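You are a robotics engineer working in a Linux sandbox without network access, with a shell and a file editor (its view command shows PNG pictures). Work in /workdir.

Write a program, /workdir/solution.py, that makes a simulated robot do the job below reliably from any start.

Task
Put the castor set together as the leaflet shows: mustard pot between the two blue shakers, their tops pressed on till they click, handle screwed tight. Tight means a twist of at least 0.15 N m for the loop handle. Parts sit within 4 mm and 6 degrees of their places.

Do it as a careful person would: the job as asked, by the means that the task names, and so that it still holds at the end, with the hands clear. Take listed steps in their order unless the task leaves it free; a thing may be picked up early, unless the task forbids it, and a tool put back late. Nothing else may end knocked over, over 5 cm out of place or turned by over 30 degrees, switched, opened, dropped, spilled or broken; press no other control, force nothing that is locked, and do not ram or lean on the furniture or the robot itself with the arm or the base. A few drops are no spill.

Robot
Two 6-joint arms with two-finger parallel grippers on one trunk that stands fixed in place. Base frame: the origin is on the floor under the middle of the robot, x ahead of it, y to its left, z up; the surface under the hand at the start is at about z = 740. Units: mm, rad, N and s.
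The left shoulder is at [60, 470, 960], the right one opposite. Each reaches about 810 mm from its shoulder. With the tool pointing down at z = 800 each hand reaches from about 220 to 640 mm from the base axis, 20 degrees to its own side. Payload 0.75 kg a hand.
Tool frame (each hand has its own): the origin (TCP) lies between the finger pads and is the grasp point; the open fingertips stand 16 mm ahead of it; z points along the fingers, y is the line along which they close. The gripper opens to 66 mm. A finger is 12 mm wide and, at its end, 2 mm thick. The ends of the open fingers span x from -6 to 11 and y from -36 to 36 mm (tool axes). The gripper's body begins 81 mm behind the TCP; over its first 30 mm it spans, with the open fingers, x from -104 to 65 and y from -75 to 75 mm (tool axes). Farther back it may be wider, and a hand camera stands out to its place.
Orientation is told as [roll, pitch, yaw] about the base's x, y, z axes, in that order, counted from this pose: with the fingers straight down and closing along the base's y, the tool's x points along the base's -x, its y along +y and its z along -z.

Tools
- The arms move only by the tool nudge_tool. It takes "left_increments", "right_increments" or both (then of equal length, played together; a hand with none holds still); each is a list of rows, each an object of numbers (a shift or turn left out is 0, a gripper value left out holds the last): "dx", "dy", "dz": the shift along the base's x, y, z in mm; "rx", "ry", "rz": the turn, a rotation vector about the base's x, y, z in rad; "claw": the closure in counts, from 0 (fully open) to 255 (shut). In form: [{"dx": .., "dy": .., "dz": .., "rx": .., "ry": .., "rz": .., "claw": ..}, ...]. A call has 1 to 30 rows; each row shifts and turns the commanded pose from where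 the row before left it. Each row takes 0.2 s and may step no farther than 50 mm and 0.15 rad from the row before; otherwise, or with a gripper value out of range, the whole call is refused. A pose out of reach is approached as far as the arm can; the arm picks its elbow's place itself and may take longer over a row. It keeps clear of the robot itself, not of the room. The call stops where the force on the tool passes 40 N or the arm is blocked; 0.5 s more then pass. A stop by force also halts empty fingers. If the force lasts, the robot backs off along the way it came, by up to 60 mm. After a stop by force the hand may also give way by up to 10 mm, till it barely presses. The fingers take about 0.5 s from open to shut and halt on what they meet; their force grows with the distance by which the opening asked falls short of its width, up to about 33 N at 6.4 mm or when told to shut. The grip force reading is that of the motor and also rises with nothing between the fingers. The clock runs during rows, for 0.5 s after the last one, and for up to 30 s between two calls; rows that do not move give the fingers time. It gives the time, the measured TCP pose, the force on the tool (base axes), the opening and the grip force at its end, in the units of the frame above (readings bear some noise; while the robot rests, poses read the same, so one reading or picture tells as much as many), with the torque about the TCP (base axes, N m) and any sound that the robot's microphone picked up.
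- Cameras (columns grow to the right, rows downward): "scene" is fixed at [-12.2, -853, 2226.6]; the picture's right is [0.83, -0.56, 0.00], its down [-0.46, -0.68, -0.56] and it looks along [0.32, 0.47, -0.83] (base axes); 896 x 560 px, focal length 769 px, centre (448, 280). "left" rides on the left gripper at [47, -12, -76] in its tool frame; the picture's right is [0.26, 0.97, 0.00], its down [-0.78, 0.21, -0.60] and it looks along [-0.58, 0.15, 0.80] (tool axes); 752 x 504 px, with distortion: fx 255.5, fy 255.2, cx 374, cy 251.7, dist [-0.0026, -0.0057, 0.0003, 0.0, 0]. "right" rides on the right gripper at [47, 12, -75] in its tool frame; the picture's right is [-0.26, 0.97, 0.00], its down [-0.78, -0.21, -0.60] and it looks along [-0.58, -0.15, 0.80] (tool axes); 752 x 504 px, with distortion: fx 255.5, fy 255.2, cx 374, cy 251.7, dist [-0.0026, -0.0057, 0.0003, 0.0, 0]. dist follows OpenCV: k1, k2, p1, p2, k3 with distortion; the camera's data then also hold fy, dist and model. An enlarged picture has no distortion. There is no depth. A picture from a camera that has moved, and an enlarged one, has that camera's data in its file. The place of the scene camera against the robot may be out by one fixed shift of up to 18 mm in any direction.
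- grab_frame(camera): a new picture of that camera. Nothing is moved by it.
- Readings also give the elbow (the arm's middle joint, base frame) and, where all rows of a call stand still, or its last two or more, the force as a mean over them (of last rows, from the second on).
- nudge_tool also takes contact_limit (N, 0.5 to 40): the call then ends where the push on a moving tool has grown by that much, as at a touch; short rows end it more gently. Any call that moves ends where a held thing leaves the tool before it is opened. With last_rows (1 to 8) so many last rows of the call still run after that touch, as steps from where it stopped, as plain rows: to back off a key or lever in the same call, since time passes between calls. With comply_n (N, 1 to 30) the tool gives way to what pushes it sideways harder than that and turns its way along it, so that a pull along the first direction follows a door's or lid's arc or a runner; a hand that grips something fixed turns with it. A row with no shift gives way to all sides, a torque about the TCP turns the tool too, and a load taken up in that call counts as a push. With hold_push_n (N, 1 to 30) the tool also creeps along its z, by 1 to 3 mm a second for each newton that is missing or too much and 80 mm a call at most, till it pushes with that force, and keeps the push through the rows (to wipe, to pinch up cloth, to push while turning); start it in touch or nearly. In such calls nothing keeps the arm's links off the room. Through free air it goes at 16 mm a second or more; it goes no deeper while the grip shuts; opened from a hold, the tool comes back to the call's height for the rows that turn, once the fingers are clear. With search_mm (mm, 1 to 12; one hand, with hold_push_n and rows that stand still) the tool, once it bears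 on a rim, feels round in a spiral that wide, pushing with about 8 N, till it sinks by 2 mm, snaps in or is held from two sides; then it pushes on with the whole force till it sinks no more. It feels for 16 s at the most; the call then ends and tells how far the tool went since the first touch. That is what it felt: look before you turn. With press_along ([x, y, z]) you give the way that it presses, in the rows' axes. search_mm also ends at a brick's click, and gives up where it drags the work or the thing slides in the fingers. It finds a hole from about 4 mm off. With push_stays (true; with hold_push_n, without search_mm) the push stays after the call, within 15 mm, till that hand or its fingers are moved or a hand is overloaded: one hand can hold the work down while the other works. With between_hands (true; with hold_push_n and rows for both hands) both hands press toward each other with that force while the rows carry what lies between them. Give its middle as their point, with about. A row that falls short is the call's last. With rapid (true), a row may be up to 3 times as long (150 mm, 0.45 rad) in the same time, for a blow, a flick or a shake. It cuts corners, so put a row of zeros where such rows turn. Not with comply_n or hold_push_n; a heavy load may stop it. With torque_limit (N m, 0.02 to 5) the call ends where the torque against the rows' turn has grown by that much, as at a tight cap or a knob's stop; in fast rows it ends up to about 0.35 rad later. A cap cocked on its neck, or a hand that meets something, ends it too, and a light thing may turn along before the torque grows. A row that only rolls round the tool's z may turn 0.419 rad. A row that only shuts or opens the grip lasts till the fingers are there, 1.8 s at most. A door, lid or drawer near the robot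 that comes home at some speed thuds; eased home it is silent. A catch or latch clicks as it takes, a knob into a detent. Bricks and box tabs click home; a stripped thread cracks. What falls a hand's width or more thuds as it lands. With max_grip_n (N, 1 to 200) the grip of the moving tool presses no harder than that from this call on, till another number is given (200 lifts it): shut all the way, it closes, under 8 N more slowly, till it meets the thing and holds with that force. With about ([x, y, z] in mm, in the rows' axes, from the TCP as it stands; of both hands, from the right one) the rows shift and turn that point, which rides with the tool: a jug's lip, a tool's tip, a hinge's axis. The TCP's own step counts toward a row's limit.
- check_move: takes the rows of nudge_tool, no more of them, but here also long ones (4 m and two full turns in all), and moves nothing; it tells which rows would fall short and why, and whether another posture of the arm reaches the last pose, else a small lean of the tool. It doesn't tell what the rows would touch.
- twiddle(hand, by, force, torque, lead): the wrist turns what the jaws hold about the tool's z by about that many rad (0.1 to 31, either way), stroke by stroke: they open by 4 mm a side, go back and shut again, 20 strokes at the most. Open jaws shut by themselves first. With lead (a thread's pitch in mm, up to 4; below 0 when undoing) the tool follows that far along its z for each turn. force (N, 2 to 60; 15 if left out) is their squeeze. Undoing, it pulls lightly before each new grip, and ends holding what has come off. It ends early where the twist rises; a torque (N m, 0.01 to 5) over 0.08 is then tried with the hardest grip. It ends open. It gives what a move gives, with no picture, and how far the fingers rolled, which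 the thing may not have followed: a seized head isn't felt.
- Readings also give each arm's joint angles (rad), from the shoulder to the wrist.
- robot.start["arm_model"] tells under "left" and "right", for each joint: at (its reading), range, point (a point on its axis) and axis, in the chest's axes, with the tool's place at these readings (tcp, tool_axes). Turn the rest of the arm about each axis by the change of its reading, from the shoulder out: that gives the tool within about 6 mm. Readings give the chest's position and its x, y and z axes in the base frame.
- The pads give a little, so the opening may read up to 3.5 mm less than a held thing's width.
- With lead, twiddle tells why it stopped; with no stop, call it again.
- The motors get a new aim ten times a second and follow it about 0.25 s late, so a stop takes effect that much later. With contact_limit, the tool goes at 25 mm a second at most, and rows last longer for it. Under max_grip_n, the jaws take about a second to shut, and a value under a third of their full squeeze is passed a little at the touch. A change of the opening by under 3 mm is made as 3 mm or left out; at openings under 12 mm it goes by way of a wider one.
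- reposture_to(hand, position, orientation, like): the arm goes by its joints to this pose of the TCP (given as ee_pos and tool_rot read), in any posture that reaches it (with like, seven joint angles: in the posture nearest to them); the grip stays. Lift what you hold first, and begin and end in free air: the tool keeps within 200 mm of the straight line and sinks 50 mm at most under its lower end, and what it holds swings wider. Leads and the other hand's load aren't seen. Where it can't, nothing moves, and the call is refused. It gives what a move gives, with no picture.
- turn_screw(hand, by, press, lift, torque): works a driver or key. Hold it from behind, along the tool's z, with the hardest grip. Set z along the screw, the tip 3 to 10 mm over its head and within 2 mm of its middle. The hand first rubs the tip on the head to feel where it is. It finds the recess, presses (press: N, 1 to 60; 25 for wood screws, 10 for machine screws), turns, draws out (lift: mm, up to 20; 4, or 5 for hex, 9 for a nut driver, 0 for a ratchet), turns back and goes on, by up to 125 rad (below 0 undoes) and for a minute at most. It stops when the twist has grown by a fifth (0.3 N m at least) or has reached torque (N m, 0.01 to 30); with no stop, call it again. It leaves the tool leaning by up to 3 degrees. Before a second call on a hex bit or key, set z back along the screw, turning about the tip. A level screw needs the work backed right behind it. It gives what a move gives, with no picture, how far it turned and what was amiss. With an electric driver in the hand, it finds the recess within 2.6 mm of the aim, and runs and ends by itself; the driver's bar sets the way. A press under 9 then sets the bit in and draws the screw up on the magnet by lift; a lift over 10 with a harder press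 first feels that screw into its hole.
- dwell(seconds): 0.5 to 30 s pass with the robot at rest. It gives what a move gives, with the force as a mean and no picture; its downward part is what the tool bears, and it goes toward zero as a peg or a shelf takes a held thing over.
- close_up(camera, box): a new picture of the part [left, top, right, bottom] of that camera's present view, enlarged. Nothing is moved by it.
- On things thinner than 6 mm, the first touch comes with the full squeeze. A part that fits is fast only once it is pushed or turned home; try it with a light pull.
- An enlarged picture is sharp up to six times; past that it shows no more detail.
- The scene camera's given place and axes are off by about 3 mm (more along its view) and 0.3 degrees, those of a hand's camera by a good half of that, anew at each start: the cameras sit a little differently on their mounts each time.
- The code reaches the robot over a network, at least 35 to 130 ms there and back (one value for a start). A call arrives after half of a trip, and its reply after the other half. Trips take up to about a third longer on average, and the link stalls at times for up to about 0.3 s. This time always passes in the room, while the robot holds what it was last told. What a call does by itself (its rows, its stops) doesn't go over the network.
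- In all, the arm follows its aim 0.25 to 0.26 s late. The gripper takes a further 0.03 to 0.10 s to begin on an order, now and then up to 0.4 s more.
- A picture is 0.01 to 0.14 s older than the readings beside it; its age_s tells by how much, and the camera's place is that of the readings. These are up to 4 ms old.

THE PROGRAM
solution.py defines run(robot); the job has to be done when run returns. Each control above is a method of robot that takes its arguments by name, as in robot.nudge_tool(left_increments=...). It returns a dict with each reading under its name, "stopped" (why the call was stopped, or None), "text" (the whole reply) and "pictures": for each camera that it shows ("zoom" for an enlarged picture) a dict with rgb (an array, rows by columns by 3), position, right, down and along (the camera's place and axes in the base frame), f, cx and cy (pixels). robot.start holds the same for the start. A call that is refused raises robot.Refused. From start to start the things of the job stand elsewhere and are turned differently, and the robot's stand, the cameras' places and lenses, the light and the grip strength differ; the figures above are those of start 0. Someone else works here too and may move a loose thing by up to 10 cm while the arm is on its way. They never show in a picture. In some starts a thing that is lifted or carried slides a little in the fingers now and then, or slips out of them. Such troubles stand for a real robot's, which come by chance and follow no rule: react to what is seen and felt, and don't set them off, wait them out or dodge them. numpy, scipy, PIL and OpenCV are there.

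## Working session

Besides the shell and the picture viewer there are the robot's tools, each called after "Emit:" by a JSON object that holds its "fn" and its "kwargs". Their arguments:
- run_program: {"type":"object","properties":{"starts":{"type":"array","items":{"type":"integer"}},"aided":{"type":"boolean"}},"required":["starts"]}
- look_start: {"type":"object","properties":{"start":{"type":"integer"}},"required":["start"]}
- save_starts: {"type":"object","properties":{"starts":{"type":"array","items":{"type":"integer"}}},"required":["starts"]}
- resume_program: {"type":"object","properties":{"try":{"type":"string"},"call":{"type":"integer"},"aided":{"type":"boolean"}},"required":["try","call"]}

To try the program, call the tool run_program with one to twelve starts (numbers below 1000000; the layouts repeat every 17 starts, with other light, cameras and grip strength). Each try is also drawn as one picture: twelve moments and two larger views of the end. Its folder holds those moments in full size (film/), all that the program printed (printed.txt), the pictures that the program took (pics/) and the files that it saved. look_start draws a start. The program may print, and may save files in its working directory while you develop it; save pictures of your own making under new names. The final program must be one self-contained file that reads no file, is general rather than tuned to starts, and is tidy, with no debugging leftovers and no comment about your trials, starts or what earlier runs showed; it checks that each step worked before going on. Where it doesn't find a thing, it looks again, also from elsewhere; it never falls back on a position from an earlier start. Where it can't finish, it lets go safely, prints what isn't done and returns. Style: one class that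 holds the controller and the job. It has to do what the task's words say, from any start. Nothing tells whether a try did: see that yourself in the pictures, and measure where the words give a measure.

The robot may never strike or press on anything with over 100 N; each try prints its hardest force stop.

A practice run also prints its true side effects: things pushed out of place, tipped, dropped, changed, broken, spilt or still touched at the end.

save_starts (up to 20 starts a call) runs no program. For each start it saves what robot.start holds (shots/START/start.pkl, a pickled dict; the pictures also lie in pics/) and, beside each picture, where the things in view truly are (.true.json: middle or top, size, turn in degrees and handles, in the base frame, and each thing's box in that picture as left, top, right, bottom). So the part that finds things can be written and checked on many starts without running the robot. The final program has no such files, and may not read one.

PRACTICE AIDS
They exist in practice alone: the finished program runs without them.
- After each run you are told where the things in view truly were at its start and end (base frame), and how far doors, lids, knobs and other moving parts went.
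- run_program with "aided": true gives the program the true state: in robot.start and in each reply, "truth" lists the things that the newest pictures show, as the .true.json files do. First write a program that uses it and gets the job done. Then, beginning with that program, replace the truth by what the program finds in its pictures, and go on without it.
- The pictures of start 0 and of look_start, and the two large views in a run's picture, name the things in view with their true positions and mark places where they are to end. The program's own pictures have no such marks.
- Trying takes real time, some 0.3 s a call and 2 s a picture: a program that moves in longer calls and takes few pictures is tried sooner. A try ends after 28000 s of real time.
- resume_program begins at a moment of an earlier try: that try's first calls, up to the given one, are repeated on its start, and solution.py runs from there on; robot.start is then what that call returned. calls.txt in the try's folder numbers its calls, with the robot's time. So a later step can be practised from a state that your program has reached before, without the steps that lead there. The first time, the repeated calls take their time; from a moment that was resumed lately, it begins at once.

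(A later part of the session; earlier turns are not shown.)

```bash
cd /workdir; cat src/10_head.py src/20_arm.py src/30_calib.py
```

```text
"""Puts the castor set together in the order of its leaflet.

The program first calibrates both arms and all cameras from pictures of the room. It finds each
part by fitting its known shape to the edges in several pictures, plans a grasp that also suits the
part's seat, measures the part again between the fingers, sets it in by touch and looks whether it
sits right. Units: mm, rad, N.
"""
from itertools import combinations, product
from types import SimpleNamespace as Record

import cv2
import numpy as np
from scipy.ndimage import map_coordinates
from scipy.spatial import ConvexHull
from scipy.spatial.transform import Rotation

X, Y, Z = np.eye(3)


# ---------------------------------------------------------------- poses (4 x 4 matrices)

def unit(v):
    return v / np.maximum(np.linalg.norm(v, axis=-1, keepdims=True), 1e-9)


def shift(v):
    v = np.asarray(v, float)
    pose = np.zeros(v.shape[:-1] + (4, 4)) + np.eye(4)
    pose[..., :3, 3] = v
    return pose


def turn(rotvec, about=(0, 0, 0)):
    rotvec = np.asarray(rotvec, float)
    pose = shift(np.zeros(rotvec.shape))
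    matrices = Rotation.from_rotvec(rotvec.reshape(-1, 3)).as_matrix()
    pose[..., :3, :3] = matrices.reshape(rotvec.shape + (3,))
    pose[..., :3, 3] = about - pose[..., :3, :3] @ np.asarray(about, float)
    return pose


def spin(axis, angle):
    return turn(np.multiply.outer(angle, axis))


def inverse(pose):
    return np.linalg.inv(pose)


def carry(pose, points):
    return points @ np.swapaxes(pose[..., :3, :3], -1, -2) + pose[..., None, :3, 3]


def place_of(pose, point=(0, 0, 0)):
    return pose[..., :3, :3] @ np.asarray(point, float) + pose[..., :3, 3]


def rotvec_of(pose):
    return Rotation.from_matrix(pose[:3, :3]).as_rotvec()


def step_between(a, b):
    """Shift and rotation vector, in base axes, that lead from pose a to pose b."""
    return np.r_[place_of(b) - place_of(a), rotvec_of(b @ inverse(a))]


def stepped(pose, step):
    return shift(step[:3]) @ turn(step[3:], place_of(pose)) @ pose


def arc(a, b):
    """The shortest rotation vector that takes direction a to direction b."""
    axis = np.cross(a, b)
    return unit(axis) * np.arctan2(np.linalg.norm(axis), np.dot(a, b))


def tilt_of(pose):
    return np.arccos(np.clip(pose[..., 2, 2], -1, 1))


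def heading(v):
    return np.arctan2(v[..., 1], v[..., 0])


def wrap(angle):
    return (angle + np.pi) % (2 * np.pi) - np.pi


# ---------------------------------------------------------------- the arms

UPPER_ARM, ELBOW_BEND, FOREARM, HAND = 305.85, 0.19595, 300.0, 199.7
JOINT_LOW = np.array([-2.9, -1.6, 0.42, -2.0, 0.16, -2.9])
JOINT_HIGH = np.array([2.9, 1.17, 2.9, 2.0, 2.1, 2.9])
DEAD_BAND = np.array([2.2, 19.0, 8.0, 3.0, 1.5, 3.0]) / 1000  # how far each joint trails its aim
SHOULDER_SAG = 6e-5  # for each mm of reach
TOOL_DOWN = spin(Y, np.pi)
FULL_OPENING = 66.0

# What the calibration finds for an arm, and how large each item may be: six joint offsets, the
# lean and shift of its base, and the shift and turn of its camera on the mount.
ARM_ERRORS = np.array([0.07] * 6 + [0.012] * 2 + [0.5] * 3 + [1.5] * 3 + [0.003] * 3)
SCENE_ERRORS = np.array([12.0] * 3 + [0.005] * 3)

# Bearing inward, radius and height from the shoulder; then tilt, roll and lean of the tool.
CALIBRATION_POSTURES = [
    (0.15, 330, 90, 0.25, 0.5, 0.0), (0.10, 470, 0, 0.0, -0.3, 0.35), (0.30, 500, -10, 0.0, -1.3, -0.3),
    (0.45, 540, 20, 0.7, -0.5, 0.0), (0.50, 400, 60, 0.1, 0.5, -0.4), (0.65, 520, -10, -0.1, 1.4, 0.0),
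    (0.90, 560, 30, 0.2, 0.0, 0.4), (0.95, 620, 0, 0.8, -0.9, 0.2), (0.80, 430, 40, 0.3, -0.9, -0.35)]


def forward(q):
    """The tool's pose, seen from the shoulder, at the joint angles q."""
    q = np.moveaxis(q, -1, 0)
    upper = spin(Z, q[0]) @ spin(Y, q[1] + ELBOW_BEND) @ shift(UPPER_ARM * Z)
    wrist = upper @ spin(Y, q[2] - ELBOW_BEND) @ shift(FOREARM * Z)
    return wrist @ spin(Z, q[3]) @ spin(Y, q[4]) @ spin(Z, q[5]) @ shift(HAND * Z)


def backward(pose):
    """Joint angles for tool poses seen from the shoulder; out of reach the arm is stretched."""
    wrist = place_of(pose, -HAND * Z)
    waist = heading(wrist)
    cosine = ((wrist ** 2).sum(-1) - UPPER_ARM ** 2 - FOREARM ** 2) / (2 * UPPER_ARM * FOREARM)
    elbow = np.arccos(np.clip(cosine, -1, 1))
    shoulder = (np.arctan2(np.hypot(wrist[..., 0], wrist[..., 1]), wrist[..., 2])
                - np.arctan2(FOREARM * np.sin(elbow), UPPER_ARM + FOREARM * np.cos(elbow)))
    rest = spin(Y, -shoulder - elbow) @ spin(Z, -waist) @ pose
    return np.stack([waist, shoulder - ELBOW_BEND, elbow + ELBOW_BEND, heading(rest[..., :3, 2]),
                     tilt_of(rest), np.arctan2(rest[..., 2, 1], -rest[..., 2, 0])], -1)


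def read_pose(reply, hand):
    pose = shift(reply[hand + "_ee_pos"])
    pose[:3, :3] = Rotation.from_euler("xyz", reply[hand + "_tool_rot"]).as_matrix()
    return pose @ TOOL_DOWN


def camera_pose(data):
    pose = shift(data["position"])
    axes = np.column_stack([data["right"], data["down"], data["along"]])
    pose[:3, :3] = Rotation.from_matrix(axes).as_matrix()
    return pose


def new_arm(hand, start):
    """An arm's state: its calibration, its joints as read and as aimed, and what it holds."""
    shoulder = np.add(start["arm_model"][hand]["point"][1], start["chest position"])
    tool = read_pose(start, hand)
    q = backward(shift(-shoulder) @ tool)
    arm = Record(hand=hand, side=np.sign(shoulder[1]), shoulder=shoulder, q=q,
                 aim=aim_for(q, 0), slack=np.zeros(6), opening=FULL_OPENING, held=None,
                 parked=False, given_mount=inverse(tool) @ camera_pose(start["pictures"][hand]))
    set_errors(arm, np.zeros(len(ARM_ERRORS)))
    return arm


def set_errors(arm, errors):
    arm.offsets = errors[:6]
    arm.base = shift(arm.shoulder + errors[8:11]) @ turn([*errors[6:8], 0])
    arm.mount = stepped(arm.given_mount, errors[11:17])


def tool_pose(arm, q=None):
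    """Where the tool truly is at the joint readings q."""
    return arm.base @ forward((arm.q if q is None else q) + arm.offsets)


def joints_for(arm, pose):
    return backward(inverse(arm.base) @ pose) - arm.offsets


def joint_margin(arm, pose):
    """How far the nearest joint stays from its limit; below zero the pose is out of reach."""
    q = joints_for(arm, pose)
    return np.minimum(q - JOINT_LOW, JOINT_HIGH - q).min(-1)


def radial_pose(arm, position, tilt=0.0, roll=0.0, lean=0.0):
    """The tool at a position, tilted outward from the shoulder, leant aside and rolled."""
    outward = heading(np.subtract(position, arm.shoulder))
    return (shift(position) @ spin(Z, outward) @ spin(Y, -tilt) @ spin(X, lean) @ spin(Z, roll)
            @ TOOL_DOWN)


def aim_for(q, slack):
    """The joint command at which the joints come to rest at q, arriving from the side of slack."""
    reach = np.hypot(*place_of(forward(q))[:2])
    return q + slack * DEAD_BAND - [0, SHOULDER_SAG * reach, 0, 0, 0, 0]


def eased(count):
    """Shares of a way for a number of rows, with a soft start and end."""
    share = np.arange(1, count + 1) / count
    return share - 0.8 * np.sin(2 * np.pi * share) / (2 * np.pi)


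# ---------------------------------------------------------------- pictures and calibration

def project(view, points):
    """Pixel positions and depths of points."""
    local = (points - place_of(view.pose)) @ view.pose[:3, :3]
    depth = local[..., 2]
    return local[..., :2] / np.maximum(depth, 1.0)[..., None] * view.f + view.centre, depth


def rays_of(view, pixels):
    """Directions, in the camera's axes, in which pixels look."""
    plane = (pixels - view.centre) / view.f
    return unit(np.concatenate([plane, np.ones(plane.shape[:-1] + (1,))], -1))


def find_features(view):
    """SIFT features of a picture, as rays and descriptors."""
    grey = cv2.cvtColor(view.rgb, cv2.COLOR_RGB2GRAY)
    clear = cv2.erode(view.clear, np.ones((21, 21), np.uint8))
    sift = cv2.SIFT_create(1800, contrastThreshold=0.012, enable_precise_upscale=True)
    points, descriptors = sift.detectAndCompute(grey, clear)
    pixels = np.array([point.pt for point in points])
    return rays_of(view, pixels), np.sqrt(descriptors / descriptors.sum(1, keepdims=True))


def match_features(views, features, tolerance):
    """Pairs of rays that show the same point, among those that nearly meet at the present poses."""
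    matches = []
    for a, b in combinations(range(len(views)), 2):
        (rays_a, words_a), (rays_b, words_b) = features[a], features[b]
        baseline = place_of(views[b].pose) - place_of(views[a].pose)
        normals = unit(np.cross(baseline, rays_a @ views[a].pose[:3, :3].T))
        gap = normals.astype("f4") @ (rays_b @ views[b].pose[:3, :3].T).astype("f4").T
        likeness = (words_a @ words_b.T) * (np.abs(gap) < tolerance)
        i, j = np.arange(len(rays_a)), likeness.argmax(1)
        best, mutual = likeness[i, j], likeness.argmax(0)[j] == i
        likeness[i, j] = 0
        good = mutual & (best > 0.92) & (1 - best < 0.45 * (1 - likeness.max(1)))
        if good.sum() >= 10:
            matches.append((a, b, rays_a[good], rays_b[j[good]]))
    return matches


def ray_gaps(matches, poses):
    """By what angle matched rays miss each other."""
    gaps = []
    for a, b, rays_a, rays_b in matches:
        baseline = unit(place_of(poses[b]) - place_of(poses[a]))
        u, v = rays_a @ poses[a][:3, :3].T, rays_b @ poses[b][:3, :3].T
        spread = 2 - (u @ baseline) ** 2 - (v @ baseline) ** 2
        gaps.append(np.cross(u, v) @ baseline / np.sqrt(spread + 1e-3))
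    return np.concatenate(gaps)


def adjust(errors, sizes, matches, poses_of, scales):
    """Robust Gauss-Newton steps on the calibration. Also gives the gaps that are left."""
    for scale in scales:
        gaps = ray_gaps(matches, poses_of(errors))
        slopes = np.column_stack([(ray_gaps(matches, poses_of(errors + 0.01 * probe)) - gaps) / 0.01
                                  for probe in np.diag(sizes)])
        weighted = slopes.T / (1 + (gaps / scale) ** 2) ** 2 / (2 * scale) ** 2
        normal = weighted @ slopes + np.eye(len(sizes))
        errors = errors - sizes * np.linalg.solve(normal, weighted @ gaps + errors / sizes)
    return errors, np.abs(gaps)


def calibrate(arms, scene, views):
    """Fits the errors of both arms and of the scene camera; gives the number of rays that agree."""
    def poses_of(errors):
        for arm, own in zip(arms.values(), errors[:-6].reshape(2, -1)):
            set_errors(arm, own)
        scene.pose = stepped(scene.given, errors[-6:])
        for view in views:
            arm = arms.get(view.camera)
            view.pose = tool_pose(arm, view.q) @ arm.mount if arm else scene.pose
        return [view.pose for view in views]

    sizes = np.r_[ARM_ERRORS, ARM_ERRORS, SCENE_ERRORS]
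    errors = np.zeros(len(sizes))
    features = [find_features(view) for view in views]
    for tolerance, scales in ((0.2, np.geomspace(0.1, 0.003, 10)), (0.012, [0.003] + [0.0015] * 4)):
        poses_of(errors)
        matches = match_features(views, features, tolerance)
        errors, gaps = adjust(errors, sizes, matches, poses_of, scales)
    poses_of(errors)
    return int((gaps < 0.002).sum())
```

```bash
cd /workdir; cat src/35_solids.py src/40_parts.py src/45_fit.py
```

```text
# ---------------------------------------------------------------- solids

def lathe(profile, pose=np.eye(4)):
    """A solid of revolution about z. Its profile (r, z, r, z, ...) runs up on the outside."""
    corners = np.reshape(profile, (-1, 2)).astype(float)
    low, high = np.array([0, corners[:, 1].min() - 40]), corners.max(0) + 40
    mask = np.zeros(((high - low) * 4).astype(int)[::-1], np.uint8)
    cv2.fillPoly(mask, [np.round((corners - low) * 4).astype(np.int32)], 1)
    field = (cv2.distanceTransform(1 - mask, cv2.DIST_L2, 5) - cv2.distanceTransform(mask, cv2.DIST_L2, 5)) / 4

    outline = np.concatenate([np.linspace(a, b, int(np.linalg.norm(b - a) / 3) + 1, endpoint=False)
                              for a, b in zip(corners, np.roll(corners, -1, 0))])
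    runs = np.roll(outline, -1, 0) - outline
    normals = unit(runs[:, ::-1] * [1, -1])
    before = np.roll(normals, 1, 0)
    count = int(np.clip(2.5 * corners[:, 0].max(), 24, 100))
    pitch = 2 * np.pi / count

    def swept(pairs, offset=0.0):
        angles = (np.arange(count)[:, None] + offset) * pitch
        r, z = pairs.T
        return np.stack([r * np.cos(angles), r * np.sin(angles), z + 0 * angles], -1).reshape(-1, 3)

    radii = outline * [1, 0]
    rings = [swept(outline), swept(radii, 0.5) - swept(radii, -0.5), swept(before), swept(normals)]
    ribs = [swept(outline + runs / 2, 0.5), swept(runs, 0.5), swept(normals), swept(normals, 1)]
    sharp = np.r_[np.tile((before * normals).sum(1) < 0.8, count), np.zeros(len(ribs[0]), bool)]
    edges = np.stack([np.r_[ring, rib] for ring, rib in zip(rings, ribs)], 1)
    solid = np.hypot(*edges[:, 0, :2].T) > 0.1
    return placed(Record(field=field, low=low, edges=edges[solid], sharp=sharp[solid]), pose)


def block(size, pose=np.eye(4)):
    """A box about the origin."""
    half, edges = np.array(size) / 2, []
    for along, sign_a, sign_b in product(range(3), (-1, 1), (-1, 1)):
        run, a, b = np.roll(np.eye(3), -along, 0) * [[1], [sign_a], [sign_b]]
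        count = int(np.clip(size[along] / 4, 1, 60))
        edges += [[(a + b + run * share) * half, run * size[along] / count, a, b]
                  for share in (2 * np.arange(count) + 1) / count - 1]
    return placed(Record(field=None, half=half, edges=np.array(edges), sharp=np.ones(len(edges), bool)), pose)


def placed(body, pose):
    """Moves a body's edges, each a point, its run and the normals of its two faces, to a pose."""
    body.edges = body.edges @ pose[:3, :3].T
    body.edges[:, 0] += place_of(pose)
    body.inward = inverse(pose)
    return body


def solid_of(*bodies):
    edges = np.concatenate([body.edges for body in bodies])
    low, high = edges[:, 0].min(0), edges[:, 0].max(0)
    return Record(bodies=bodies, edges=edges, sharp=np.concatenate([body.sharp for body in bodies]),
                  low=low, high=high, middle=(low + high) / 2,
                  radius=np.linalg.norm(edges[:, 0] - (low + high) / 2, axis=1).max())


def distance_to(solid, points):
    """The distance of points, in the solid's own axes, from its surface; below zero inside."""
    distance = np.maximum(solid.low - points, points - solid.high).max(-1)
    near = distance < 30
    least = 30.0
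    for body in solid.bodies:
        local = carry(body.inward, points[near])
        if body.field is None:
            beyond = np.abs(local) - body.half
            own = np.linalg.norm(np.maximum(beyond, 0), axis=1) + np.minimum(beyond.max(1), 0)
        else:
            cells = [(local[:, 2] - body.low[1]) * 4, np.hypot(local[:, 0], local[:, 1]) * 4]
            own = map_coordinates(body.field, cells, order=1, mode="nearest")
        least = np.minimum(least, own)
    distance[near] = least
    return distance


def clearance(things, points):
    """The distance of points from the nearest of some things, up to 30 mm."""
    least = np.full(points.shape[:-1], 30.0)
    flat = points.reshape(-1, 3)
    low, high = flat.min(0), flat.max(0)
    for thing in things:
        middle = middle_of(thing)
        if np.maximum(low - middle, middle - high).max() < thing.solid.radius + 30:
            distance = distance_to(thing.solid, carry(inverse(thing.pose), flat))
            least = np.minimum(least, distance.reshape(least.shape))
    return least


def middle_of(thing):
    return place_of(thing.pose, thing.solid.middle)


def circle(r, z, radius, count=12):
    """The profile of a round wire."""
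    angles = 2 * np.pi * np.arange(count) / count
    return np.c_[r + radius * np.cos(angles), z + radius * np.sin(angles)]


# ---------------------------------------------------------------- the parts and the gripper

TABLE_TOP, BOARD_TOP = 740.0, 749.0
RING_PLACES = [spin(Z, 0.4 * np.pi * ring) @ shift(57.2 * X) for ring in range(5)]
TRAY_FLOOR, POST_COLLAR, POST_TOP = 14.0, 42.0, 77.0

SOLIDS = {
    "stand": solid_of(lathe([
        0, 0, 82, 0, 83, 2.5, 80.5, 6, 83.3, 11, 85, 17, 85, 20.5, 80.3, 20.5, 79.8, 14, 16, 14, 12.5, 20, 8, 24.3,
        10.2, 32.5, 8, 38, 11, 42.2, 3.9, 42.2, 3.9, 74.5, 3.1, 77.2, 0, 77.2])),
    "frame": solid_of(
        lathe([4.6, 0, 12.5, 0, 13.2, 7.5, 10.9, 9.6, 10.8, 20.5, 12, 23.7, 4.6, 23.7]),
        *[lathe([21.3, 0, 23.5, 0, 23.5, 8.8, 21.3, 9], place) for place in RING_PLACES],
        *[lathe([0, -46, 2.4, -46, 2.4, -23, 0, -23], place @ shift(3.3 * Z) @ spin(Y, np.pi / 2))
          for place in RING_PLACES]),
    "cruet": solid_of(lathe([
        0, 0, 17.8, 0, 19.4, 2.5, 19.6, 54, 19.4, 59, 18, 63.5, 13.8, 68.5, 10.7, 73, 9.3, 77.5, 9.2, 86.5,
        11.4, 90.7, 11.9, 93.3, 6.1, 93.3, 6.1, 70, 0, 70])),
    "shaker": solid_of(lathe([
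        0, 0, 17.8, 0, 19.4, 2, 19.4, 55, 15.4, 64, 12, 64, 11.9, 73, 10.9, 74.1, 9, 74.1, 9, 73.8, 0, 73.8])),
    "pot": solid_of(lathe([0, 0, 17.8, 0, 19.6, 2, 19.8, 58, 14.4, 58, 14.4, 20, 0, 20])),
    "stopper": solid_of(lathe([
        0, 0, 4.1, 0, 5.4, 2.2, 5.4, 13, 9, 13, 9, 16, 4.9, 18, 4.9, 20, 9.2, 25.5, 9.2, 34.2, 3.8, 40.2, 0, 40.2])),
    "top": solid_of(lathe([
        12.3, 0, 15.2, 0, 14.7, 3.2, 14.5, 12, 13.8, 15.3, 12.2, 18.6, 8, 21.5, 4.5, 22.7, 0, 23, 0, 11, 12.3, 11])),
    "lid": solid_of(lathe([
        0, 0, 13.6, 0, 13.6, 6, 19, 6.5, 19, 8.3, 14, 13.2, 5, 16.3, 4.1, 19.5, 6.9, 21.2, 6.9, 29, 3.3, 32, 0, 32.4])),
    "handle": solid_of(
        lathe([4, 0, 11.2, 0, 9.2, 14, 4.8, 22, 4.6, 45.5, 7.7, 51.3, 4.5, 57.5, 5.7, 69, 0, 69, 0, 12, 4, 12]),
        lathe(circle(19, 0, 3.9), shift(90.5 * Z) @ spin(X, np.pi / 2)),
        lathe([0, 109.5, 2.7, 110.6, 3.8, 113.3, 2.7, 116, 0, 117])),
}

BOARD = solid_of(block([840, 260, 8], shift(-5 * Z)), block([828, 248, 1.2], shift(-0.6 * Z)),
                 block([60, 102, 16], shift([374, -47, 8])), lathe([0, 0, 3.5, 0, 3.5, 12, 0, 12], shift(-345 * X)))
LEAFLET = solid_of(block([3, 420, 300], spin(Y, np.pi / 6) @ shift([1.5, 0, 150])))
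FURNITURE = solid_of(block([1000, 1600, 40], shift([500, 0, TABLE_TOP - 20])),
                     block([400, 1400, 45], shift([-22, 0, 812])))

# Convex pieces of the gripper in the tool's axes, each as sections (z, range of x, range of y).
FINGER = [[(15.5, (-3.5, 6.5), (0, 2)), (-36, (-21.5, 18), (4.3, 24)), (-57, (-28, 22), (6.2, 26))],
          [(-38, (0, 18), (4.5, 24.5)), (-46, (0, 25.5), (5.2, 26)), (-57, (-28, 27.5), (6.2, 26)),
           (-80, (-21, 21), (7, 26))]]
HAND_BODY = [[(-74, (-22, 22), (-76, 76)), (-103, (-22, 22), (-76, 76))],
             [(-72, (20, 63), (-25, 25)), (-97, (20, 63), (-25, 25))],
             [(-93, (-108, -90), (-25, 25)), (-118, (-118, 0), (-25, 25)), (-142, (-80, 0), (-25, 25))],
             [(-103, (-38, 30), (-36, 36)), (-230, (-45, 45), (-45, 45))]]
SIGHT_STEPS = np.r_[np.arange(1.5, 30, 1.5), np.arange(30, 200, 4.0)]


def corners_of(sections):
    return np.array([(x, y, z) for z, xs, ys in sections for x in xs for y in ys], float)


def finger_pieces(opening):
    return [(corners_of(piece) + opening / 2 * Y) * [1, side, 1] for piece in FINGER for side in (-1, 1)]


def arm_pieces(arm):
    """Convex pieces that enclose an arm's links and hand, as their corners in the base frame."""
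    q, tool = arm.q + arm.offsets, tool_pose(arm)
    elbow = place_of(arm.base @ spin(Z, q[0]) @ spin(Y, q[1] + ELBOW_BEND), UPPER_ARM * Z)
    joints = [arm.shoulder - 130 * Z, arm.shoulder, elbow, place_of(tool, -HAND * Z)]
    ball = 58 * unit(np.array(list(product((-1.0, 0.0, 1.0), repeat=3))))
    return ([np.r_[a + ball, b + ball] for a, b in zip(joints, joints[1:])]
            + [carry(tool, piece) for piece in finger_pieces(arm.opening) + [*map(corners_of, HAND_BODY)]])


def planes_of(corners, margin):
    return np.unique(ConvexHull(corners).equations.round(5), axis=0) - [0, 0, 0, margin]


def hand_points(opening):
    """Points all over the hand, closer together at the fingers, in the tool's axes."""
    def scattered(corners, spacing):
        shares = np.array([(a, b, 12 - a - b) for a in range(13) for b in range(13 - a)]) / 12
        points = np.r_[corners, (shares @ corners[ConvexHull(corners).simplices]).reshape(-1, 3)]
        cells = np.round(points / (spacing + 0.1 * (15.5 - points[:, 2:])))
        return np.r_[corners, points[np.unique(cells, axis=0, return_index=True)[1]]]

    return np.concatenate([scattered(piece, 3) for piece in finger_pieces(opening)]
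                          + [scattered(corners_of(piece), 6) for piece in HAND_BODY])


# ---------------------------------------------------------------- fitting shapes to pictures

def visible_edges(view, thing, others=()):
    """Points on the edges of a thing that a picture shows, with the edges' normals and lengths."""
    solid = thing.solid
    eye = place_of(inverse(thing.pose), place_of(view.pose))
    rays = eye - solid.edges[:, 0]
    facing = np.einsum("nij,nj->ni", solid.edges[:, 2:], rays) > 0
    chosen = (facing[:, 0] != facing[:, 1]) | (solid.sharp & facing[:, 0])
    points, rays = solid.edges[chosen, 0], unit(rays[chosen])
    runs = solid.edges[chosen, 1]
    normals = np.cross(runs, rays)
    lengths = np.linalg.norm(normals, axis=1)
    normals *= np.sign((normals * solid.edges[chosen, 2:].sum(1)).sum(1) + 1e-9)[:, None]
    outer = (facing[:, 0] != facing[:, 1])[chosen]
    seen = in_sight(view, carry(thing.pose, points))
    if seen.any():
        sight = points[seen, None] + rays[seen, None] * SIGHT_STEPS[:, None]
        free = distance_to(solid, sight).min(1) > -0.45
        sight = carry(thing.pose, sight.reshape(-1, 3)).reshape(sight.shape)
        seen[seen] = free & (clearance(others, sight).min(1) > -0.45)
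    return Record(points=carry(thing.pose, points[seen]), lengths=lengths[seen], outer=outer[seen],
                  normals=unit(normals[seen]) @ thing.pose[:3, :3].T, runs=runs[seen] @ thing.pose[:3, :3].T)


def in_sight(view, points):
    """Which points lie in the picture and are not hidden by the robot."""
    pixels, depth = project(view, points)
    seen = (depth > 20) & (pixels >= 0).all(-1) & (pixels < view.size - 1).all(-1)
    eye = place_of(view.pose)
    for planes in view.blockers:
        heights = planes[:, :3] @ eye + planes[:, 3]
        rates = (points[seen] - eye) @ planes[:, :3].T + 1e-9
        shares = -heights / rates
        enters = np.where(rates < 0, shares, 0).max(-1)
        seen[seen] = enters > np.where(rates > 0, shares, 1).min(-1).clip(None, 1)
    return seen


def clear_pixels(view):
    """The mask of the pixels that do not show the robot."""
    grid = np.dstack(np.meshgrid(*(np.linspace(1, size - 2, size // 4) for size in view.size)))
    far = carry(view.pose, 1500 * rays_of(view, grid.reshape(-1, 2)))
    return cv2.resize(in_sight(view, far).reshape(grid.shape[:2]).astype(np.uint8), view.size)


def edge_response(view, edges, offsets):
    """How clearly the picture shows an edge at offsets (mm) from each expected one, from 0 to 1."""
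    pixels = project(view, edges.points)[0]
    across = 10 * (project(view, edges.points + 0.1 * edges.normals)[0] - pixels)
    spots = (pixels[:, None] + across[:, None] * offsets[:, None]).astype("f4")
    cosine, sine = np.moveaxis(cv2.remap(view.ridges, spots, None, cv2.INTER_LINEAR), -1, 0)
    along = (project(view, edges.points + 0.1 * edges.runs)[0] - pixels)
    angle = 2 * heading(along)[:, None] + np.pi
    strength = np.hypot(cosine, sine)
    agreement = (cosine * np.cos(angle) + sine * np.sin(angle)) / (strength + 1e-6)
    return strength * np.exp(6 * (agreement - 1))


def prepare_edges(view):
    """Marks the ridges of a picture's colour slope, each with twice its angle and its strength."""
    image = cv2.GaussianBlur(np.sqrt(view.rgb.astype("f4") + 8), (0, 0), 1.2)
    slope_x, slope_y = cv2.Sobel(image, -1, 1, 0), cv2.Sobel(image, -1, 0, 1)
    xx, yy, xy = (slope_x ** 2).sum(-1), (slope_y ** 2).sum(-1), (slope_x * slope_y).sum(-1)
    power, angles = xx + yy, np.arctan2(2 * xy, xx - yy)
    grid = np.dstack(np.meshgrid(*map(np.arange, power.shape[::-1]))).astype("f4")
    across = 1.8 * np.dstack([np.cos(angles / 2), np.sin(angles / 2)])
    beside = np.maximum(*(cv2.remap(power, grid + way, None, cv2.INTER_LINEAR) for way in (across, -across)))
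    floor = 20 * np.percentile(power[view.clear > 0], 35)
    strength = (power > beside) * (view.clear > 0) * power / (power + floor)
    view.ridges = (np.dstack([np.cos(angles), np.sin(angles)]) * strength[..., None]).astype("f4")
    return view


def fit(thing, views, others, spread, blurs=(2.0, 1.0, 0.5), axes=None):
    """Moves a thing till its edges lie on those in the pictures, and scores how well they do.

    The spread tells how far it may be from its pose now: three shifts and three turns, in the axes
    given (the base's, at its middle, if none are). Each blur (mm) makes one round.
    """
    axes = shift(middle_of(thing)) if axes is None else axes
    spread, start, moved = np.array(spread, float), thing.pose, np.zeros(6)
    chance = np.random.default_rng(0).normal(size=(500, 6))
    thing.score, thing.evidence = 0.0, 0.0
    for number, blur in enumerate(blurs):
        reach = 3 * blur + (0 if number else 2.5 * max(spread[:3].max(), 0.5 * thing.solid.radius * spread[3:].max()))
        offsets = np.linspace(-reach, reach, 2 * int(reach / 0.25) + 1)
        seen = [(view, visible_edges(view, thing, others)) for view in views]
        seen = [(view, edges) for view, edges in seen if len(edges.points) > 4]
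        if not seen:
            return thing
        points, normals, weights = (np.concatenate([getattr(edges, key) for _, edges in seen])
                                    for key in ("points", "normals", "lengths"))
        slopes = np.c_[normals @ axes[:3, :3], np.cross(points - place_of(axes), normals) @ axes[:3, :3]] * spread
        response = np.concatenate([edge_response(view, edges, offsets) for view, edges in seen])
        weights = weights / weights.sum() * min(weights.sum(), 150) / 1.5
        step = np.zeros(6)
        if number == 0:
            kernel = np.exp(-0.5 * ((offsets[::3, None] - offsets) / blur) ** 2).astype("f4")
            soft = np.column_stack([(response * row).max(1) for row in kernel])
            for width in (1.0, 1.0, 0.5, 0.25):
                steps = np.r_[[step], step + width * np.random.default_rng(int(4 * width)).permuted(chance, axis=0)]
                columns = np.clip(np.round((slopes @ steps.T + reach) / (3 * offsets[1] - 3 * offsets[0])), 0, len(kernel) - 1)
                merit = weights @ np.take_along_axis(soft, columns.astype(int), 1) - 0.5 * (steps ** 2).sum(1)
                step = steps[merit.argmax()]
        for _ in range(6):
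            gaps = offsets - (slopes @ step)[:, None]
            pull = response * np.exp(-0.5 * (gaps / blur) ** 2)
            near = pull ** 4 + 1e-12
            gap, support = (near * gaps).sum(1) / near.sum(1), pull.max(1)
            weighted = slopes.T * weights * support / blur ** 2
            step = step + np.linalg.solve(weighted @ slopes + np.eye(6), weighted @ gap - moved - step)
        moved = moved + step
        change = moved * spread
        thing.pose = axes @ shift(change[:3]) @ turn(change[3:]) @ inverse(axes) @ start
        thing.score = weights @ support / weights.sum()
        thing.evidence = sum(edges.lengths.sum() for _, edges in seen)
    return thing
```

```bash
cd /workdir; cat src/50_search.py src/60_motion.py src/dev_base.py viz.py
```

```text
# ---------------------------------------------------------------- searching pictures for shapes

SIDES = unit(np.array([side for side in product(range(-2, 3), repeat=3) if max(map(abs, side)) == 2], float))
TEMPLATE_SIZE = 48
ANY_EDGE = 8


def templates_of(solid):
    """For each of the SIDES, evenly spread points of the edges seen from there, with their runs."""
    if not hasattr(solid, "templates"):
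        solid.templates = []
        for side in SIDES:
            eye = solid.middle + 1000 * side
            view = Record(pose=shift(eye) @ turn(arc(Z + 1e-4, -side)), f=1.0, centre=np.array([5, 5]),
                          size=np.array([11, 11]), blockers=[])
            edges = visible_edges(view, Record(solid=solid, pose=np.eye(4)))
            order = np.argsort(heading(project(view, edges.points)[0] - 5))
            total = np.cumsum((edges.lengths * np.where(edges.outer, 1, 0.4))[order])
            picks = order[np.searchsorted(total, total[-1] * (np.arange(TEMPLATE_SIZE) * 0.618 % 1))]
            solid.templates.append([edges.points[picks], unit(edges.runs[picks])])
        solid.templates = np.array(solid.templates, "f4")
    return solid.templates


def prepare_search(view, known=()):
    """Maps the distance to the nearest edge of each slant, leaving out what known things explain."""
    view.open = view.clear.copy()
    for thing in known:
        for corners in thing.covers:
            pixels, depth = project(view, carry(thing.pose, corners))
            if (depth > 20).sum() > 2:
                outline = cv2.convexHull(np.clip(pixels[depth > 20], -2e4, 2e4).astype(np.int32))
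                cv2.fillPoly(view.open, [outline], 0)
                cv2.polylines(view.open, [outline], True, 0, 7)
    cosine, sine = np.moveaxis(view.ridges, -1, 0)
    strong = (np.hypot(cosine, sine) > 0.5) & (view.open > 0)
    labels, sizes = cv2.connectedComponentsWithStats(strong.astype(np.uint8))[1:3]
    strong &= sizes[labels, cv2.CC_STAT_AREA] > 14
    slant = np.arctan2(sine, cosine)
    masks = [strong & (np.abs(wrap(slant - np.pi * number / 4)) < 0.62) for number in range(8)] + [strong]
    view.gaps = np.array([cv2.distanceTransform((~mask).astype(np.uint8), cv2.DIST_L2, 3).clip(0, 254)
                          for mask in masks], np.uint8)
    view.gaps[:, view.open == 0] = 255
    return view


def edge_gaps(view, points, layers):
    """How far (mm) points are from an edge in some layers of a view's map, and where that is known."""
    pixels, depth = project(view, points)
    columns, rows = np.moveaxis(pixels + 0.5, -1, 0).astype(int)
    inside = (depth > 20) & (columns >= 0) & (columns < view.size[0]) & (rows >= 0) & (rows < view.size[1])
    gaps = view.gaps[layers, rows * inside, columns * inside]
    return np.maximum(gaps - 1.0, 0) * depth / view.f, inside & (gaps < 255)


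def rate(solid, poses, views, tolerance, count=TEMPLATE_SIZE):
    """For many poses, the share of a solid's edges that the pictures show within a tolerance."""
    found, expected = np.zeros(len(poses)), np.zeros(len(poses))
    middles, axes = place_of(poses, solid.middle), poses[:, :3, :3].astype("f4")
    for view in views:
        pixels, depth = project(view, middles)
        slack = (solid.radius * view.f / np.maximum(depth, 20))[:, None]
        shown = np.nonzero((depth > -solid.radius) & ((pixels > -slack) & (pixels < view.size + slack)).all(1))[0]
        towards = np.einsum("nji,nj->ni", axes[shown], place_of(view.pose) - middles[shown])
        template = templates_of(solid)[(towards @ SIDES.T).argmax(1), :, :count]
        points, runs = np.moveaxis(template @ np.swapaxes(axes[shown], 1, 2)[:, None], 1, 0)
        points = points + poses[shown, None, :3, 3]
        along = project(view, points + runs)[0] - project(view, points)[0]
        gaps, known = edge_gaps(view, points, np.round(heading(along) * 8 / np.pi + 4).astype(int) % 8)
        found[shown] += (known * np.clip(1 - (gaps / tolerance) ** 2, 0, 1)).sum(1)
        expected[shown] += known.sum(1)
    return found / (expected + 0.5 * count)


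def best_apart(solid, poses, rates, count, distance):
    """The best-rated poses, leaving out those close to a better one."""
    order = np.argsort(-rates)[:3000]
    ends = carry(poses[order], np.outer([-1, 1], Z) * solid.radius * 0.7 + solid.middle).reshape(-1, 6)
    left, chosen = np.ones(len(order), bool), []
    while left.any() and len(chosen) < count:
        chosen.append(order[left.argmax()])
        left &= np.linalg.norm(ends - ends[left.argmax()], axis=1) > distance
    return poses[chosen]


def search(solid, poses, views, tolerance, freedom=(1, 1, 1, 1, 1, 1)):
    """Narrows many guessed poses down to a few that match the pictures, best first."""
    chance = np.random.default_rng(len(poses))
    rates = np.concatenate([rate(solid, some, views, tolerance, 24)
                            for some in np.array_split(poses, len(poses) // 4000 + 1)])
    for count, share in ((150, 0.8), (60, 0.6), (30, 0.45), (20, 0.3)):
        poses = np.repeat(best_apart(solid, poses, rates, count, tolerance * 1.5), 40, 0)
        steps = chance.normal(size=(len(poses), 6)) * freedom * 0.45 * share * tolerance
        steps[::40] = 0
        middles = place_of(poses, solid.middle)
        poses = shift(middles + steps[:, :3]) @ turn(1.5 * steps[:, 3:] / solid.radius) @ shift(-middles) @ poses
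        rates = rate(solid, poses, views, share * tolerance)
    return best_apart(solid, poses, rates, 8, tolerance * 2)


def find_flat(solid, views, low, high, height):
    """Finds a large thing that stands level within a range of x, y and heading."""
    x, y, yaw = np.random.default_rng(0).uniform(low, high, (12000, 3)).T
    guesses = shift(np.c_[x, y, 0 * x + height]) @ spin(Z, yaw)
    things = [fit(Record(solid=solid, pose=pose), views, [], [4, 4, 3, 0.006, 0.006, 0.01], (3, 2, 1.5, 1))
              for pose in search(solid, guesses, views, 12, (1, 1, 0.3, 0, 0, 1))[:3]]
    return max(things, key=lambda thing: thing.score)


class CastorSet:
    """The controller of the two arms, and the job."""

    def __init__(self, robot):
        self.robot = robot
        self.arms = {hand: new_arm(hand, robot.start) for hand in ("left", "right")}
        scene = robot.start["pictures"]["scene"]
        self.scene = Record(camera="scene", given=camera_pose(scene), pose=camera_pose(scene))
        self.lenses = {name: Record(f=data["f"], centre=np.array([data["cx"], data["cy"]]) - 0.5,
                                    size=np.array(data["rgb"].shape[1::-1]))
                       for name, data in robot.start["pictures"].items()}
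        self.reply = robot.start
        self.chance = np.random.default_rng(0)

    # ------------------------------------------------------------ moving

    def call(self, name, **arguments):
        """Calls a control and takes over its readings."""
        reply = getattr(self.robot, name)(**arguments)
        for hand, arm in self.arms.items():
            if hand + "_ee_pos" in reply:
                arm.q = backward(shift(-arm.shoulder) @ read_pose(reply, hand))
                arm.opening = reply[hand + "_width"]
                self.reply = reply
        return reply

    def drive(self, arm, path, gain=1.0, pushing=False, **options):
        """Runs through joint readings, leading each joint by what friction holds it back."""
        steps, here, driven = [], arm.q, np.zeros(6, bool)
        for q in path:
            moving = np.abs(q - here) > 0.001
            arm.slack = np.where(moving, np.sign(q - here), arm.slack)
            here, driven = np.where(moving, q, here), driven | moving
            aim = np.where(moving, aim_for(here, arm.slack), arm.aim)
            step = step_between(forward(arm.aim), forward(arm.aim + gain * (aim - arm.aim)))
            count = int(max(np.linalg.norm(step[:3]) / 49, np.linalg.norm(step[3:]) / 0.148)) + 1
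            steps += [step / count] * count
            arm.aim = arm.aim + gain * (aim - arm.aim)
        rows = [dict(zip(("dx", "dy", "dz", "rx", "ry", "rz"), step.tolist())) for step in steps]
        arm.parked = False
        for first in range(0, len(rows), 30):
            reply = self.call("nudge_tool", **{arm.hand + "_increments": rows[first:first + 30]},
                              **options)
            if reply["stopped"]:
                arm.slack = np.zeros(6)
                arm.aim = aim_for(arm.q, arm.slack)
                return reply
        if not pushing:
            arm.aim = np.where(driven, aim_for(arm.q, arm.slack), arm.aim)
        return reply

    def swing(self, arm, pose, pace=1.0):
        """Goes to a pose through free air, by the joints."""
        goal = joints_for(arm, pose)
        poses = tool_pose(arm, np.linspace(arm.q, goal, 9))
        length = sum(np.abs([np.linalg.norm(part) for part in np.split(step_between(a, b), 2)])
                     for a, b in zip(poses, poses[1:]))
        count = int(max(length / [32, 0.1]) / pace) + 2
        return self.drive(arm, [arm.q + share * (goal - arm.q) for share in eased(count)])

    def slide(self, arm, pose, stride=10.0, **options):
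        """Goes to a pose along a straight line."""
        start = tool_pose(arm)
        step = step_between(start, pose)
        count = int(max(np.linalg.norm(step[:3]) / stride, np.linalg.norm(step[3:]) / 0.06)) + 1
        path = [joints_for(arm, stepped(start, share * step)) for share in eased(count)]
        return self.drive(arm, path, **options)

    def settle(self, arm, pose, point=(0, 0, 0), tolerance=0.6, tries=7):
        """Brings a point of the tool exactly to its place, using as few joints as will do."""
        def miss(q):
            now = tool_pose(arm, q)
            offset = place_of(pose, point) - place_of(now, point)
            return np.r_[offset * [1, 1, 0.35], rotvec_of(pose @ inverse(now)) * [35, 35, 15]]

        for attempt in range(tries):
            error = miss(arm.q)
            if np.linalg.norm(error) < tolerance:
                break
            slopes = np.column_stack([(error - miss(arm.q + 0.001 * e)) / 0.001 for e in np.eye(6)])
            options = []
            for used in np.array(list(product([0, 1], repeat=6))[1:]):
                change = np.linalg.lstsq(slopes * used, error, rcond=0.01)[0]
                scatter = slopes * used * (0.0007 + 0.1 * DEAD_BAND)
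                options.append((((error - slopes @ change) ** 2).sum() + (scatter ** 2).sum(), change))
            change = min(options, key=lambda option: option[0])[1]
            change = np.where(np.abs(change) > 0.0003, change + np.sign(change) * 0.0007, 0)
            self.drive(arm, [arm.q + change], gain=1.0 if attempt < 2 else 0.8)
        return np.linalg.norm(miss(arm.q))

    def set_jaws(self, arm, opening, force=200):
        """Opens the fingers to a width, or with none shuts them with a force."""
        claw = int(np.clip(round(255 * (1 - opening / FULL_OPENING)), 0, 255))
        return self.call("nudge_tool", **{arm.hand + "_increments": [{"claw": claw}, {"dz": 0.0}]},
                         max_grip_n=force)

    def park(self, arm):
        if not arm.parked:
            self.swing(arm, radial_pose(arm, arm.shoulder + [240, 40 * arm.side, 60]))
            arm.parked = True

    # ------------------------------------------------------------ taking pictures

    def picture(self, camera, box=None):
        """A picture of a camera, or of a part of its view, with the camera's true pose."""
        size = self.lenses[camera].size
        box = [0, 0, *size] if box is None else box
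        data = self.call("close_up", camera=camera, box=[int(v) for v in box])["pictures"]["zoom"]
        view = Record(camera=camera, rgb=np.ascontiguousarray(data["rgb"]), f=data["f"], q=None,
                      centre=np.array([data["cx"], data["cy"]]) - 0.5, pose=self.scene.pose)
        if camera in self.arms:
            arm = self.arms[camera]
            view.q = backward(shift(-arm.shoulder) @ camera_pose(data) @ inverse(arm.given_mount))
            view.pose = tool_pose(arm, view.q) @ arm.mount
        view.size, view.blockers = np.array(view.rgb.shape[1::-1]), self.blockers(camera)
        view.clear = clear_pixels(view)
        return view

    def blockers(self, camera):
        """The planes of those pieces of the robot that can be in a camera's way."""
        own = self.arms.get(camera)
        pieces = [planes_of(piece, 4) for arm in self.arms.values() if arm is not own for piece in arm_pieces(arm)]
        if own:
            pieces += [planes_of(carry(tool_pose(own), piece), 0.8) for piece in finger_pieces(own.opening)]
        return pieces

    def tiles(self, camera, spots, grain=0.45):
        """Enlarged pictures, of about grain mm a pixel, of those spots that a camera sees now."""
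        lens, views = self.lenses[camera], []
        arm = self.arms.get(camera)
        whole = Record(pose=tool_pose(arm) @ arm.mount if arm else self.scene.pose,
                       blockers=self.blockers(camera), **vars(lens))
        pixels, depth = project(whole, spots[in_sight(whole, spots)])
        while len(pixels):
            windows = np.clip(np.outer(lens.f * grain / depth, lens.size), lens.size / 6, lens.size)
            inside = (np.abs(pixels - pixels[:, None]) < 0.43 * windows[:, None]).all(-1)
            best = np.argmax(inside @ (1 / inside.sum(0)))
            if views and inside[best].sum() < 5:
                break
            middle = (pixels[inside[best]].min(0) + pixels[inside[best]].max(0)) / 2
            corner = np.clip(middle - windows[best] / 2, 0, lens.size - windows[best])
            views.append(self.picture(camera, [*corner, *(corner + windows[best])]))
            pixels, depth = pixels[~inside[best]], depth[~inside[best]]
        return views

    def look_around(self, spots, wanted, views=(), grain=0.45):
        """Adds hand pictures to some views till the spots have been seen from several sides."""
        views, chance = list(views), self.chance
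        options = []
        for arm in self.arms.values():
            targets = spots[chance.integers(len(spots), size=1500)] + chance.normal(size=(1500, 3)) * [30, 30, 0]
            aims = turn(chance.normal(size=(1500, 3)) * [0.4, 0.4, 0]) @ spin(Z, chance.uniform(-3, 3, 1500)) @ TOOL_DOWN
            poses = shift(targets) @ aims @ shift(np.outer(chance.uniform(-900, -330, 1500) * grain, Z) - [35, 0, 0])
            poses = poses[(joint_margin(arm, poses) > 0.1) & (poses[:, 2, 3] > self.safe_height())] if not arm.held else []
            fingers = [planes_of(carry(inverse(arm.mount), piece), 3) for piece in finger_pieces(arm.opening)]
            lens = Record(pose=np.eye(4), blockers=fingers, **vars(self.lenses[arm.hand]))
            for pose in poses[:150]:
                local = carry(inverse(pose @ arm.mount), spots)
                sharp = np.linalg.norm(local, axis=1) < 1250 * grain
                options.append((arm, pose, in_sight(lens, local) & sharp, unit(place_of(pose @ arm.mount) - spots)))
        while options:
            covered = {}
            for view in views:
                eye = tuple(place_of(view.pose).round())
                covered[eye] = covered.get(eye, False) | in_sight(view, spots)
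            sights = [unit(eye - spots) * seen[:, None] for eye, seen in covered.items()]
            need = np.clip(wanted - sum((sight ** 2).sum(1) for sight in sights) + np.zeros(len(spots)), 0, 2)
            gains = []
            for arm, pose, seen, sight in options:
                nearest = np.max([(sight * other).sum(1) for other in sights] + [0 * need], 0)
                effort = np.abs(joints_for(arm, pose) - arm.q).max() + 5 * arm.parked
                gains.append(np.mean(need * seen * np.clip(np.arccos(nearest.clip(0, 1)) / 0.4, 0, 1)) / (1 + 0.15 * effort))
            if max(gains) < 0.05:
                break
            arm, pose, seen, _ = options.pop(np.argmax(gains))
            if self.travel(arm, pose):
                views += self.tiles(arm.hand, spots[seen & (need > 0.01)], grain)
        return views

    def calibrate(self):
        """Shows each hand camera the room from nine postures and fits the calibration."""
        for arm in self.arms.values():
            self.park(arm)
        views = [self.picture("scene")]
        for arm in self.arms.values():
            for inward, radius, height, tilt, roll, lean in CALIBRATION_POSTURES:
                bearing = -arm.side * inward
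                position = arm.shoulder + [radius * np.cos(bearing), radius * np.sin(bearing), height]
                self.swing(arm, radial_pose(arm, position, tilt, arm.side * roll, arm.side * lean), 1.3)
                views.append(self.picture(arm.hand))
            self.park(arm)
        self.agreeing = calibrate(self.arms, self.scene, views)
        return views

    def find_room(self, views):
        """Finds the board and the leaflet, and levels the calibration by the board."""
        for view in views:
            prepare_search(prepare_edges(view))
        board = find_flat(BOARD, views, (430, -250, -1.85), (640, 250, -1.3), BOARD_TOP)
        leaflet = find_flat(LEAFLET, views, (600, -350, -0.4), (850, 350, 0.4), BOARD_TOP - 1)
        level = shift([*place_of(board.pose)[:2], BOARD_TOP]) @ spin(Z, heading(board.pose[:3, 0])) @ inverse(board.pose)
        for item in [board, leaflet, self.scene] + views:
            item.pose = level @ item.pose
        for arm in self.arms.values():
            arm.base = level @ arm.base
        self.board, self.leaflet, self.level = board, leaflet, level
        self.room = [board, leaflet, Record(solid=FURNITURE, pose=np.eye(4))]

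    def safe_height(self):
        return 930

    def travel(self, arm, pose):
        if clearance(self.room, carry(tool_pose(arm, np.linspace(arm.q, joints_for(arm, pose), 12)), hand_points(66))).min() < 25:
            return False
        for other in self.arms.values():
            if other is not arm:
                self.park(other)
        self.swing(arm, pose, 1.3)
        return True

import pickle, os, sys, time
np.set_printoptions(precision=2, suppress=True, linewidth=200)
class Dev(CastorSet):
    ncall = 0
    def call(self, name, **a):
        r = CastorSet.call(self, name, **a); self.ncall += 1
        if 'truth' in r: self.truth = r['truth']
        with open('calls.log', 'a') as f:
            h = 'left' if 'left_increments' in a or a.get('hand') == 'left' else 'right'
            o = {k: (len(v) if k.endswith('increments') else v) for k, v in a.items()}
            extra = [l for l in r.get('text', '').split('\n') if not l.startswith(('left_', 'right_', 'chest', 'time')) and 'joints allow' not in l and 'times; it' not in l]
            print(self.ncall, name, o, *([r['time'], place_of(tool_pose(self.arms[h])), 'F', r[h+'_contact_force'], 'T', r[h+'_ft_torque'], 'w', r[h+'_width'], r[h+'_finger_force']] if h+'_ee_pos' in r else []), r.get('stopped') or '', *extra, file=f)
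        return r
    def picture(self, camera, box=None):
        v = CastorSet.picture(self, camera, box); v.n = self.ncall
        v.tools = {h: tool_pose(a) for h, a in self.arms.items()}; v.openings = {h: a.opening for h, a in self.arms.items()}
        os.makedirs('views', exist_ok=True)
        pickle.dump(Record(**{k: x for k, x in vars(v).items() if k not in ('clear', 'ridges', 'gaps', 'open')}), open(f'views/{v.n:04d}.pkl', 'wb'))
        return v
    def save(self, name):
        d = {k: v for k, v in vars(self).items() if k not in ('robot', 'reply')}
        pickle.dump(d, open(f'state_{name}.pkl', 'wb')); print('checkpoint', name, 'call', self.ncall)
    @classmethod
    def load(cls, robot, path):
        s = cls.__new__(cls); vars(s).update(pickle.load(open(path, 'rb'))); s.robot = robot; s.reply = getattr(robot, 'start', None); return s
    def find_truth(self, name): return [t for t in self.truth if name in t['name']]
from devcore import *
import glob
def lv(run,n):
    v=pickle.load(open(glob.glob(f'runs/{run}*/views/{n:04d}.pkl')[0],'rb'))
    v.size=np.array(v.rgb.shape[1::-1])
    if not hasattr(v,'blockers'): v.blockers=[] if v.camera=='scene' else [planes_of(carry(v.tools[v.camera],p),.8) for p in finger_pieces(v.openings[v.camera])]
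    v.clear=clear_pixels(v); return v
def draw(v,things,others=(),im=None,k=1,col=(0,255,0)):
    im=cv2.resize(v.rgb,None,fx=k,fy=k,interpolation=cv2.INTER_CUBIC) if im is None else im
    for t in things:
        e=visible_edges(v,t,[o for o in list(others)+list(things) if o is not t])
        for p in (project(v,e.points)[0]+.5)*k-.5: cv2.circle(im,(int(p[0]*16),int(p[1]*16)),14,col,-1,cv2.LINE_AA,4)
    return im
def sheet(ims,cols,w,out='v/a.png',h=None):
    h=h or int(w*ims[0].shape[0]/ims[0].shape[1]); ims=[cv2.resize(i,(w,h),interpolation=cv2.INTER_AREA) for i in ims]
    ims+=[np.zeros_like(ims[0])]*(-len(ims)%cols)
    cv2.imwrite(out,np.vstack([np.hstack(ims[i:i+cols]) for i in range(0,len(ims),cols)])[...,::-1])
def crop(v,c,half,size=400):
    """virtual camera looking at c, upright, half-width in mm"""
    eye=place_of(v.pose); z=unit(c-eye); x=unit(np.cross(z,Z)) if abs(z[2])<.98 else unit(np.cross(z,X)); y=np.cross(z,x)
    P=shift(eye); P[:3,:3]=np.c_[x,y,z]; f=np.linalg.norm(c-eye)*size/2/half
    w=Record(pose=P,f=f,centre=np.array([size/2-.5]*2),camera=v.camera,size=np.array([size,size]),blockers=v.blockers)
    g=np.dstack(np.meshgrid(np.arange(size),np.arange(size))); pix,_=project(v,eye+100*rays_of(w,g)@P[:3,:3].T); pix=pix.astype('f4')
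    w.rgb=cv2.remap(v.rgb,pix[...,0],pix[...,1],cv2.INTER_CUBIC); w.clear=cv2.remap(v.clear,pix[...,0],pix[...,1],cv2.INTER_NEAREST); return w
def ortho(v,P,u,w,ru,rw,k,step=10,grid=True,gain=1.):
    """warp picture onto plane through P's origin spanned by world dirs u (right), w (up)"""
    U,W=np.meshgrid(np.arange(ru[0],ru[1],1/k),np.arange(rw[1],rw[0],-1/k)); pix,_=project(v,P+U[...,None]*u+W[...,None]*w); pix=pix.astype('f4')
    im=cv2.remap(v.rgb,pix[...,0],pix[...,1],cv2.INTER_CUBIC); im=(255*(im/255.)**gain).astype('u1'); g=im.copy()
    for a in range(-300,300,step):
        if ru[0]<=a<ru[1]: x=int(round((a-ru[0])*k)); cv2.line(g,(x,0),(x,im.shape[0]),(0,255,255),1); cv2.putText(im,str(a),(x+2,12),0,.4,(255,255,0))
        if rw[0]<a<=rw[1]: y=int(round((rw[1]-a)*k)); cv2.line(g,(0,y),(im.shape[1],y),(0,255,255),1); cv2.putText(im,str(a),(2,y-2),0,.4,(255,255,0))
    return cv2.addWeighted(im,.75,g,.25,0) if grid else im
```

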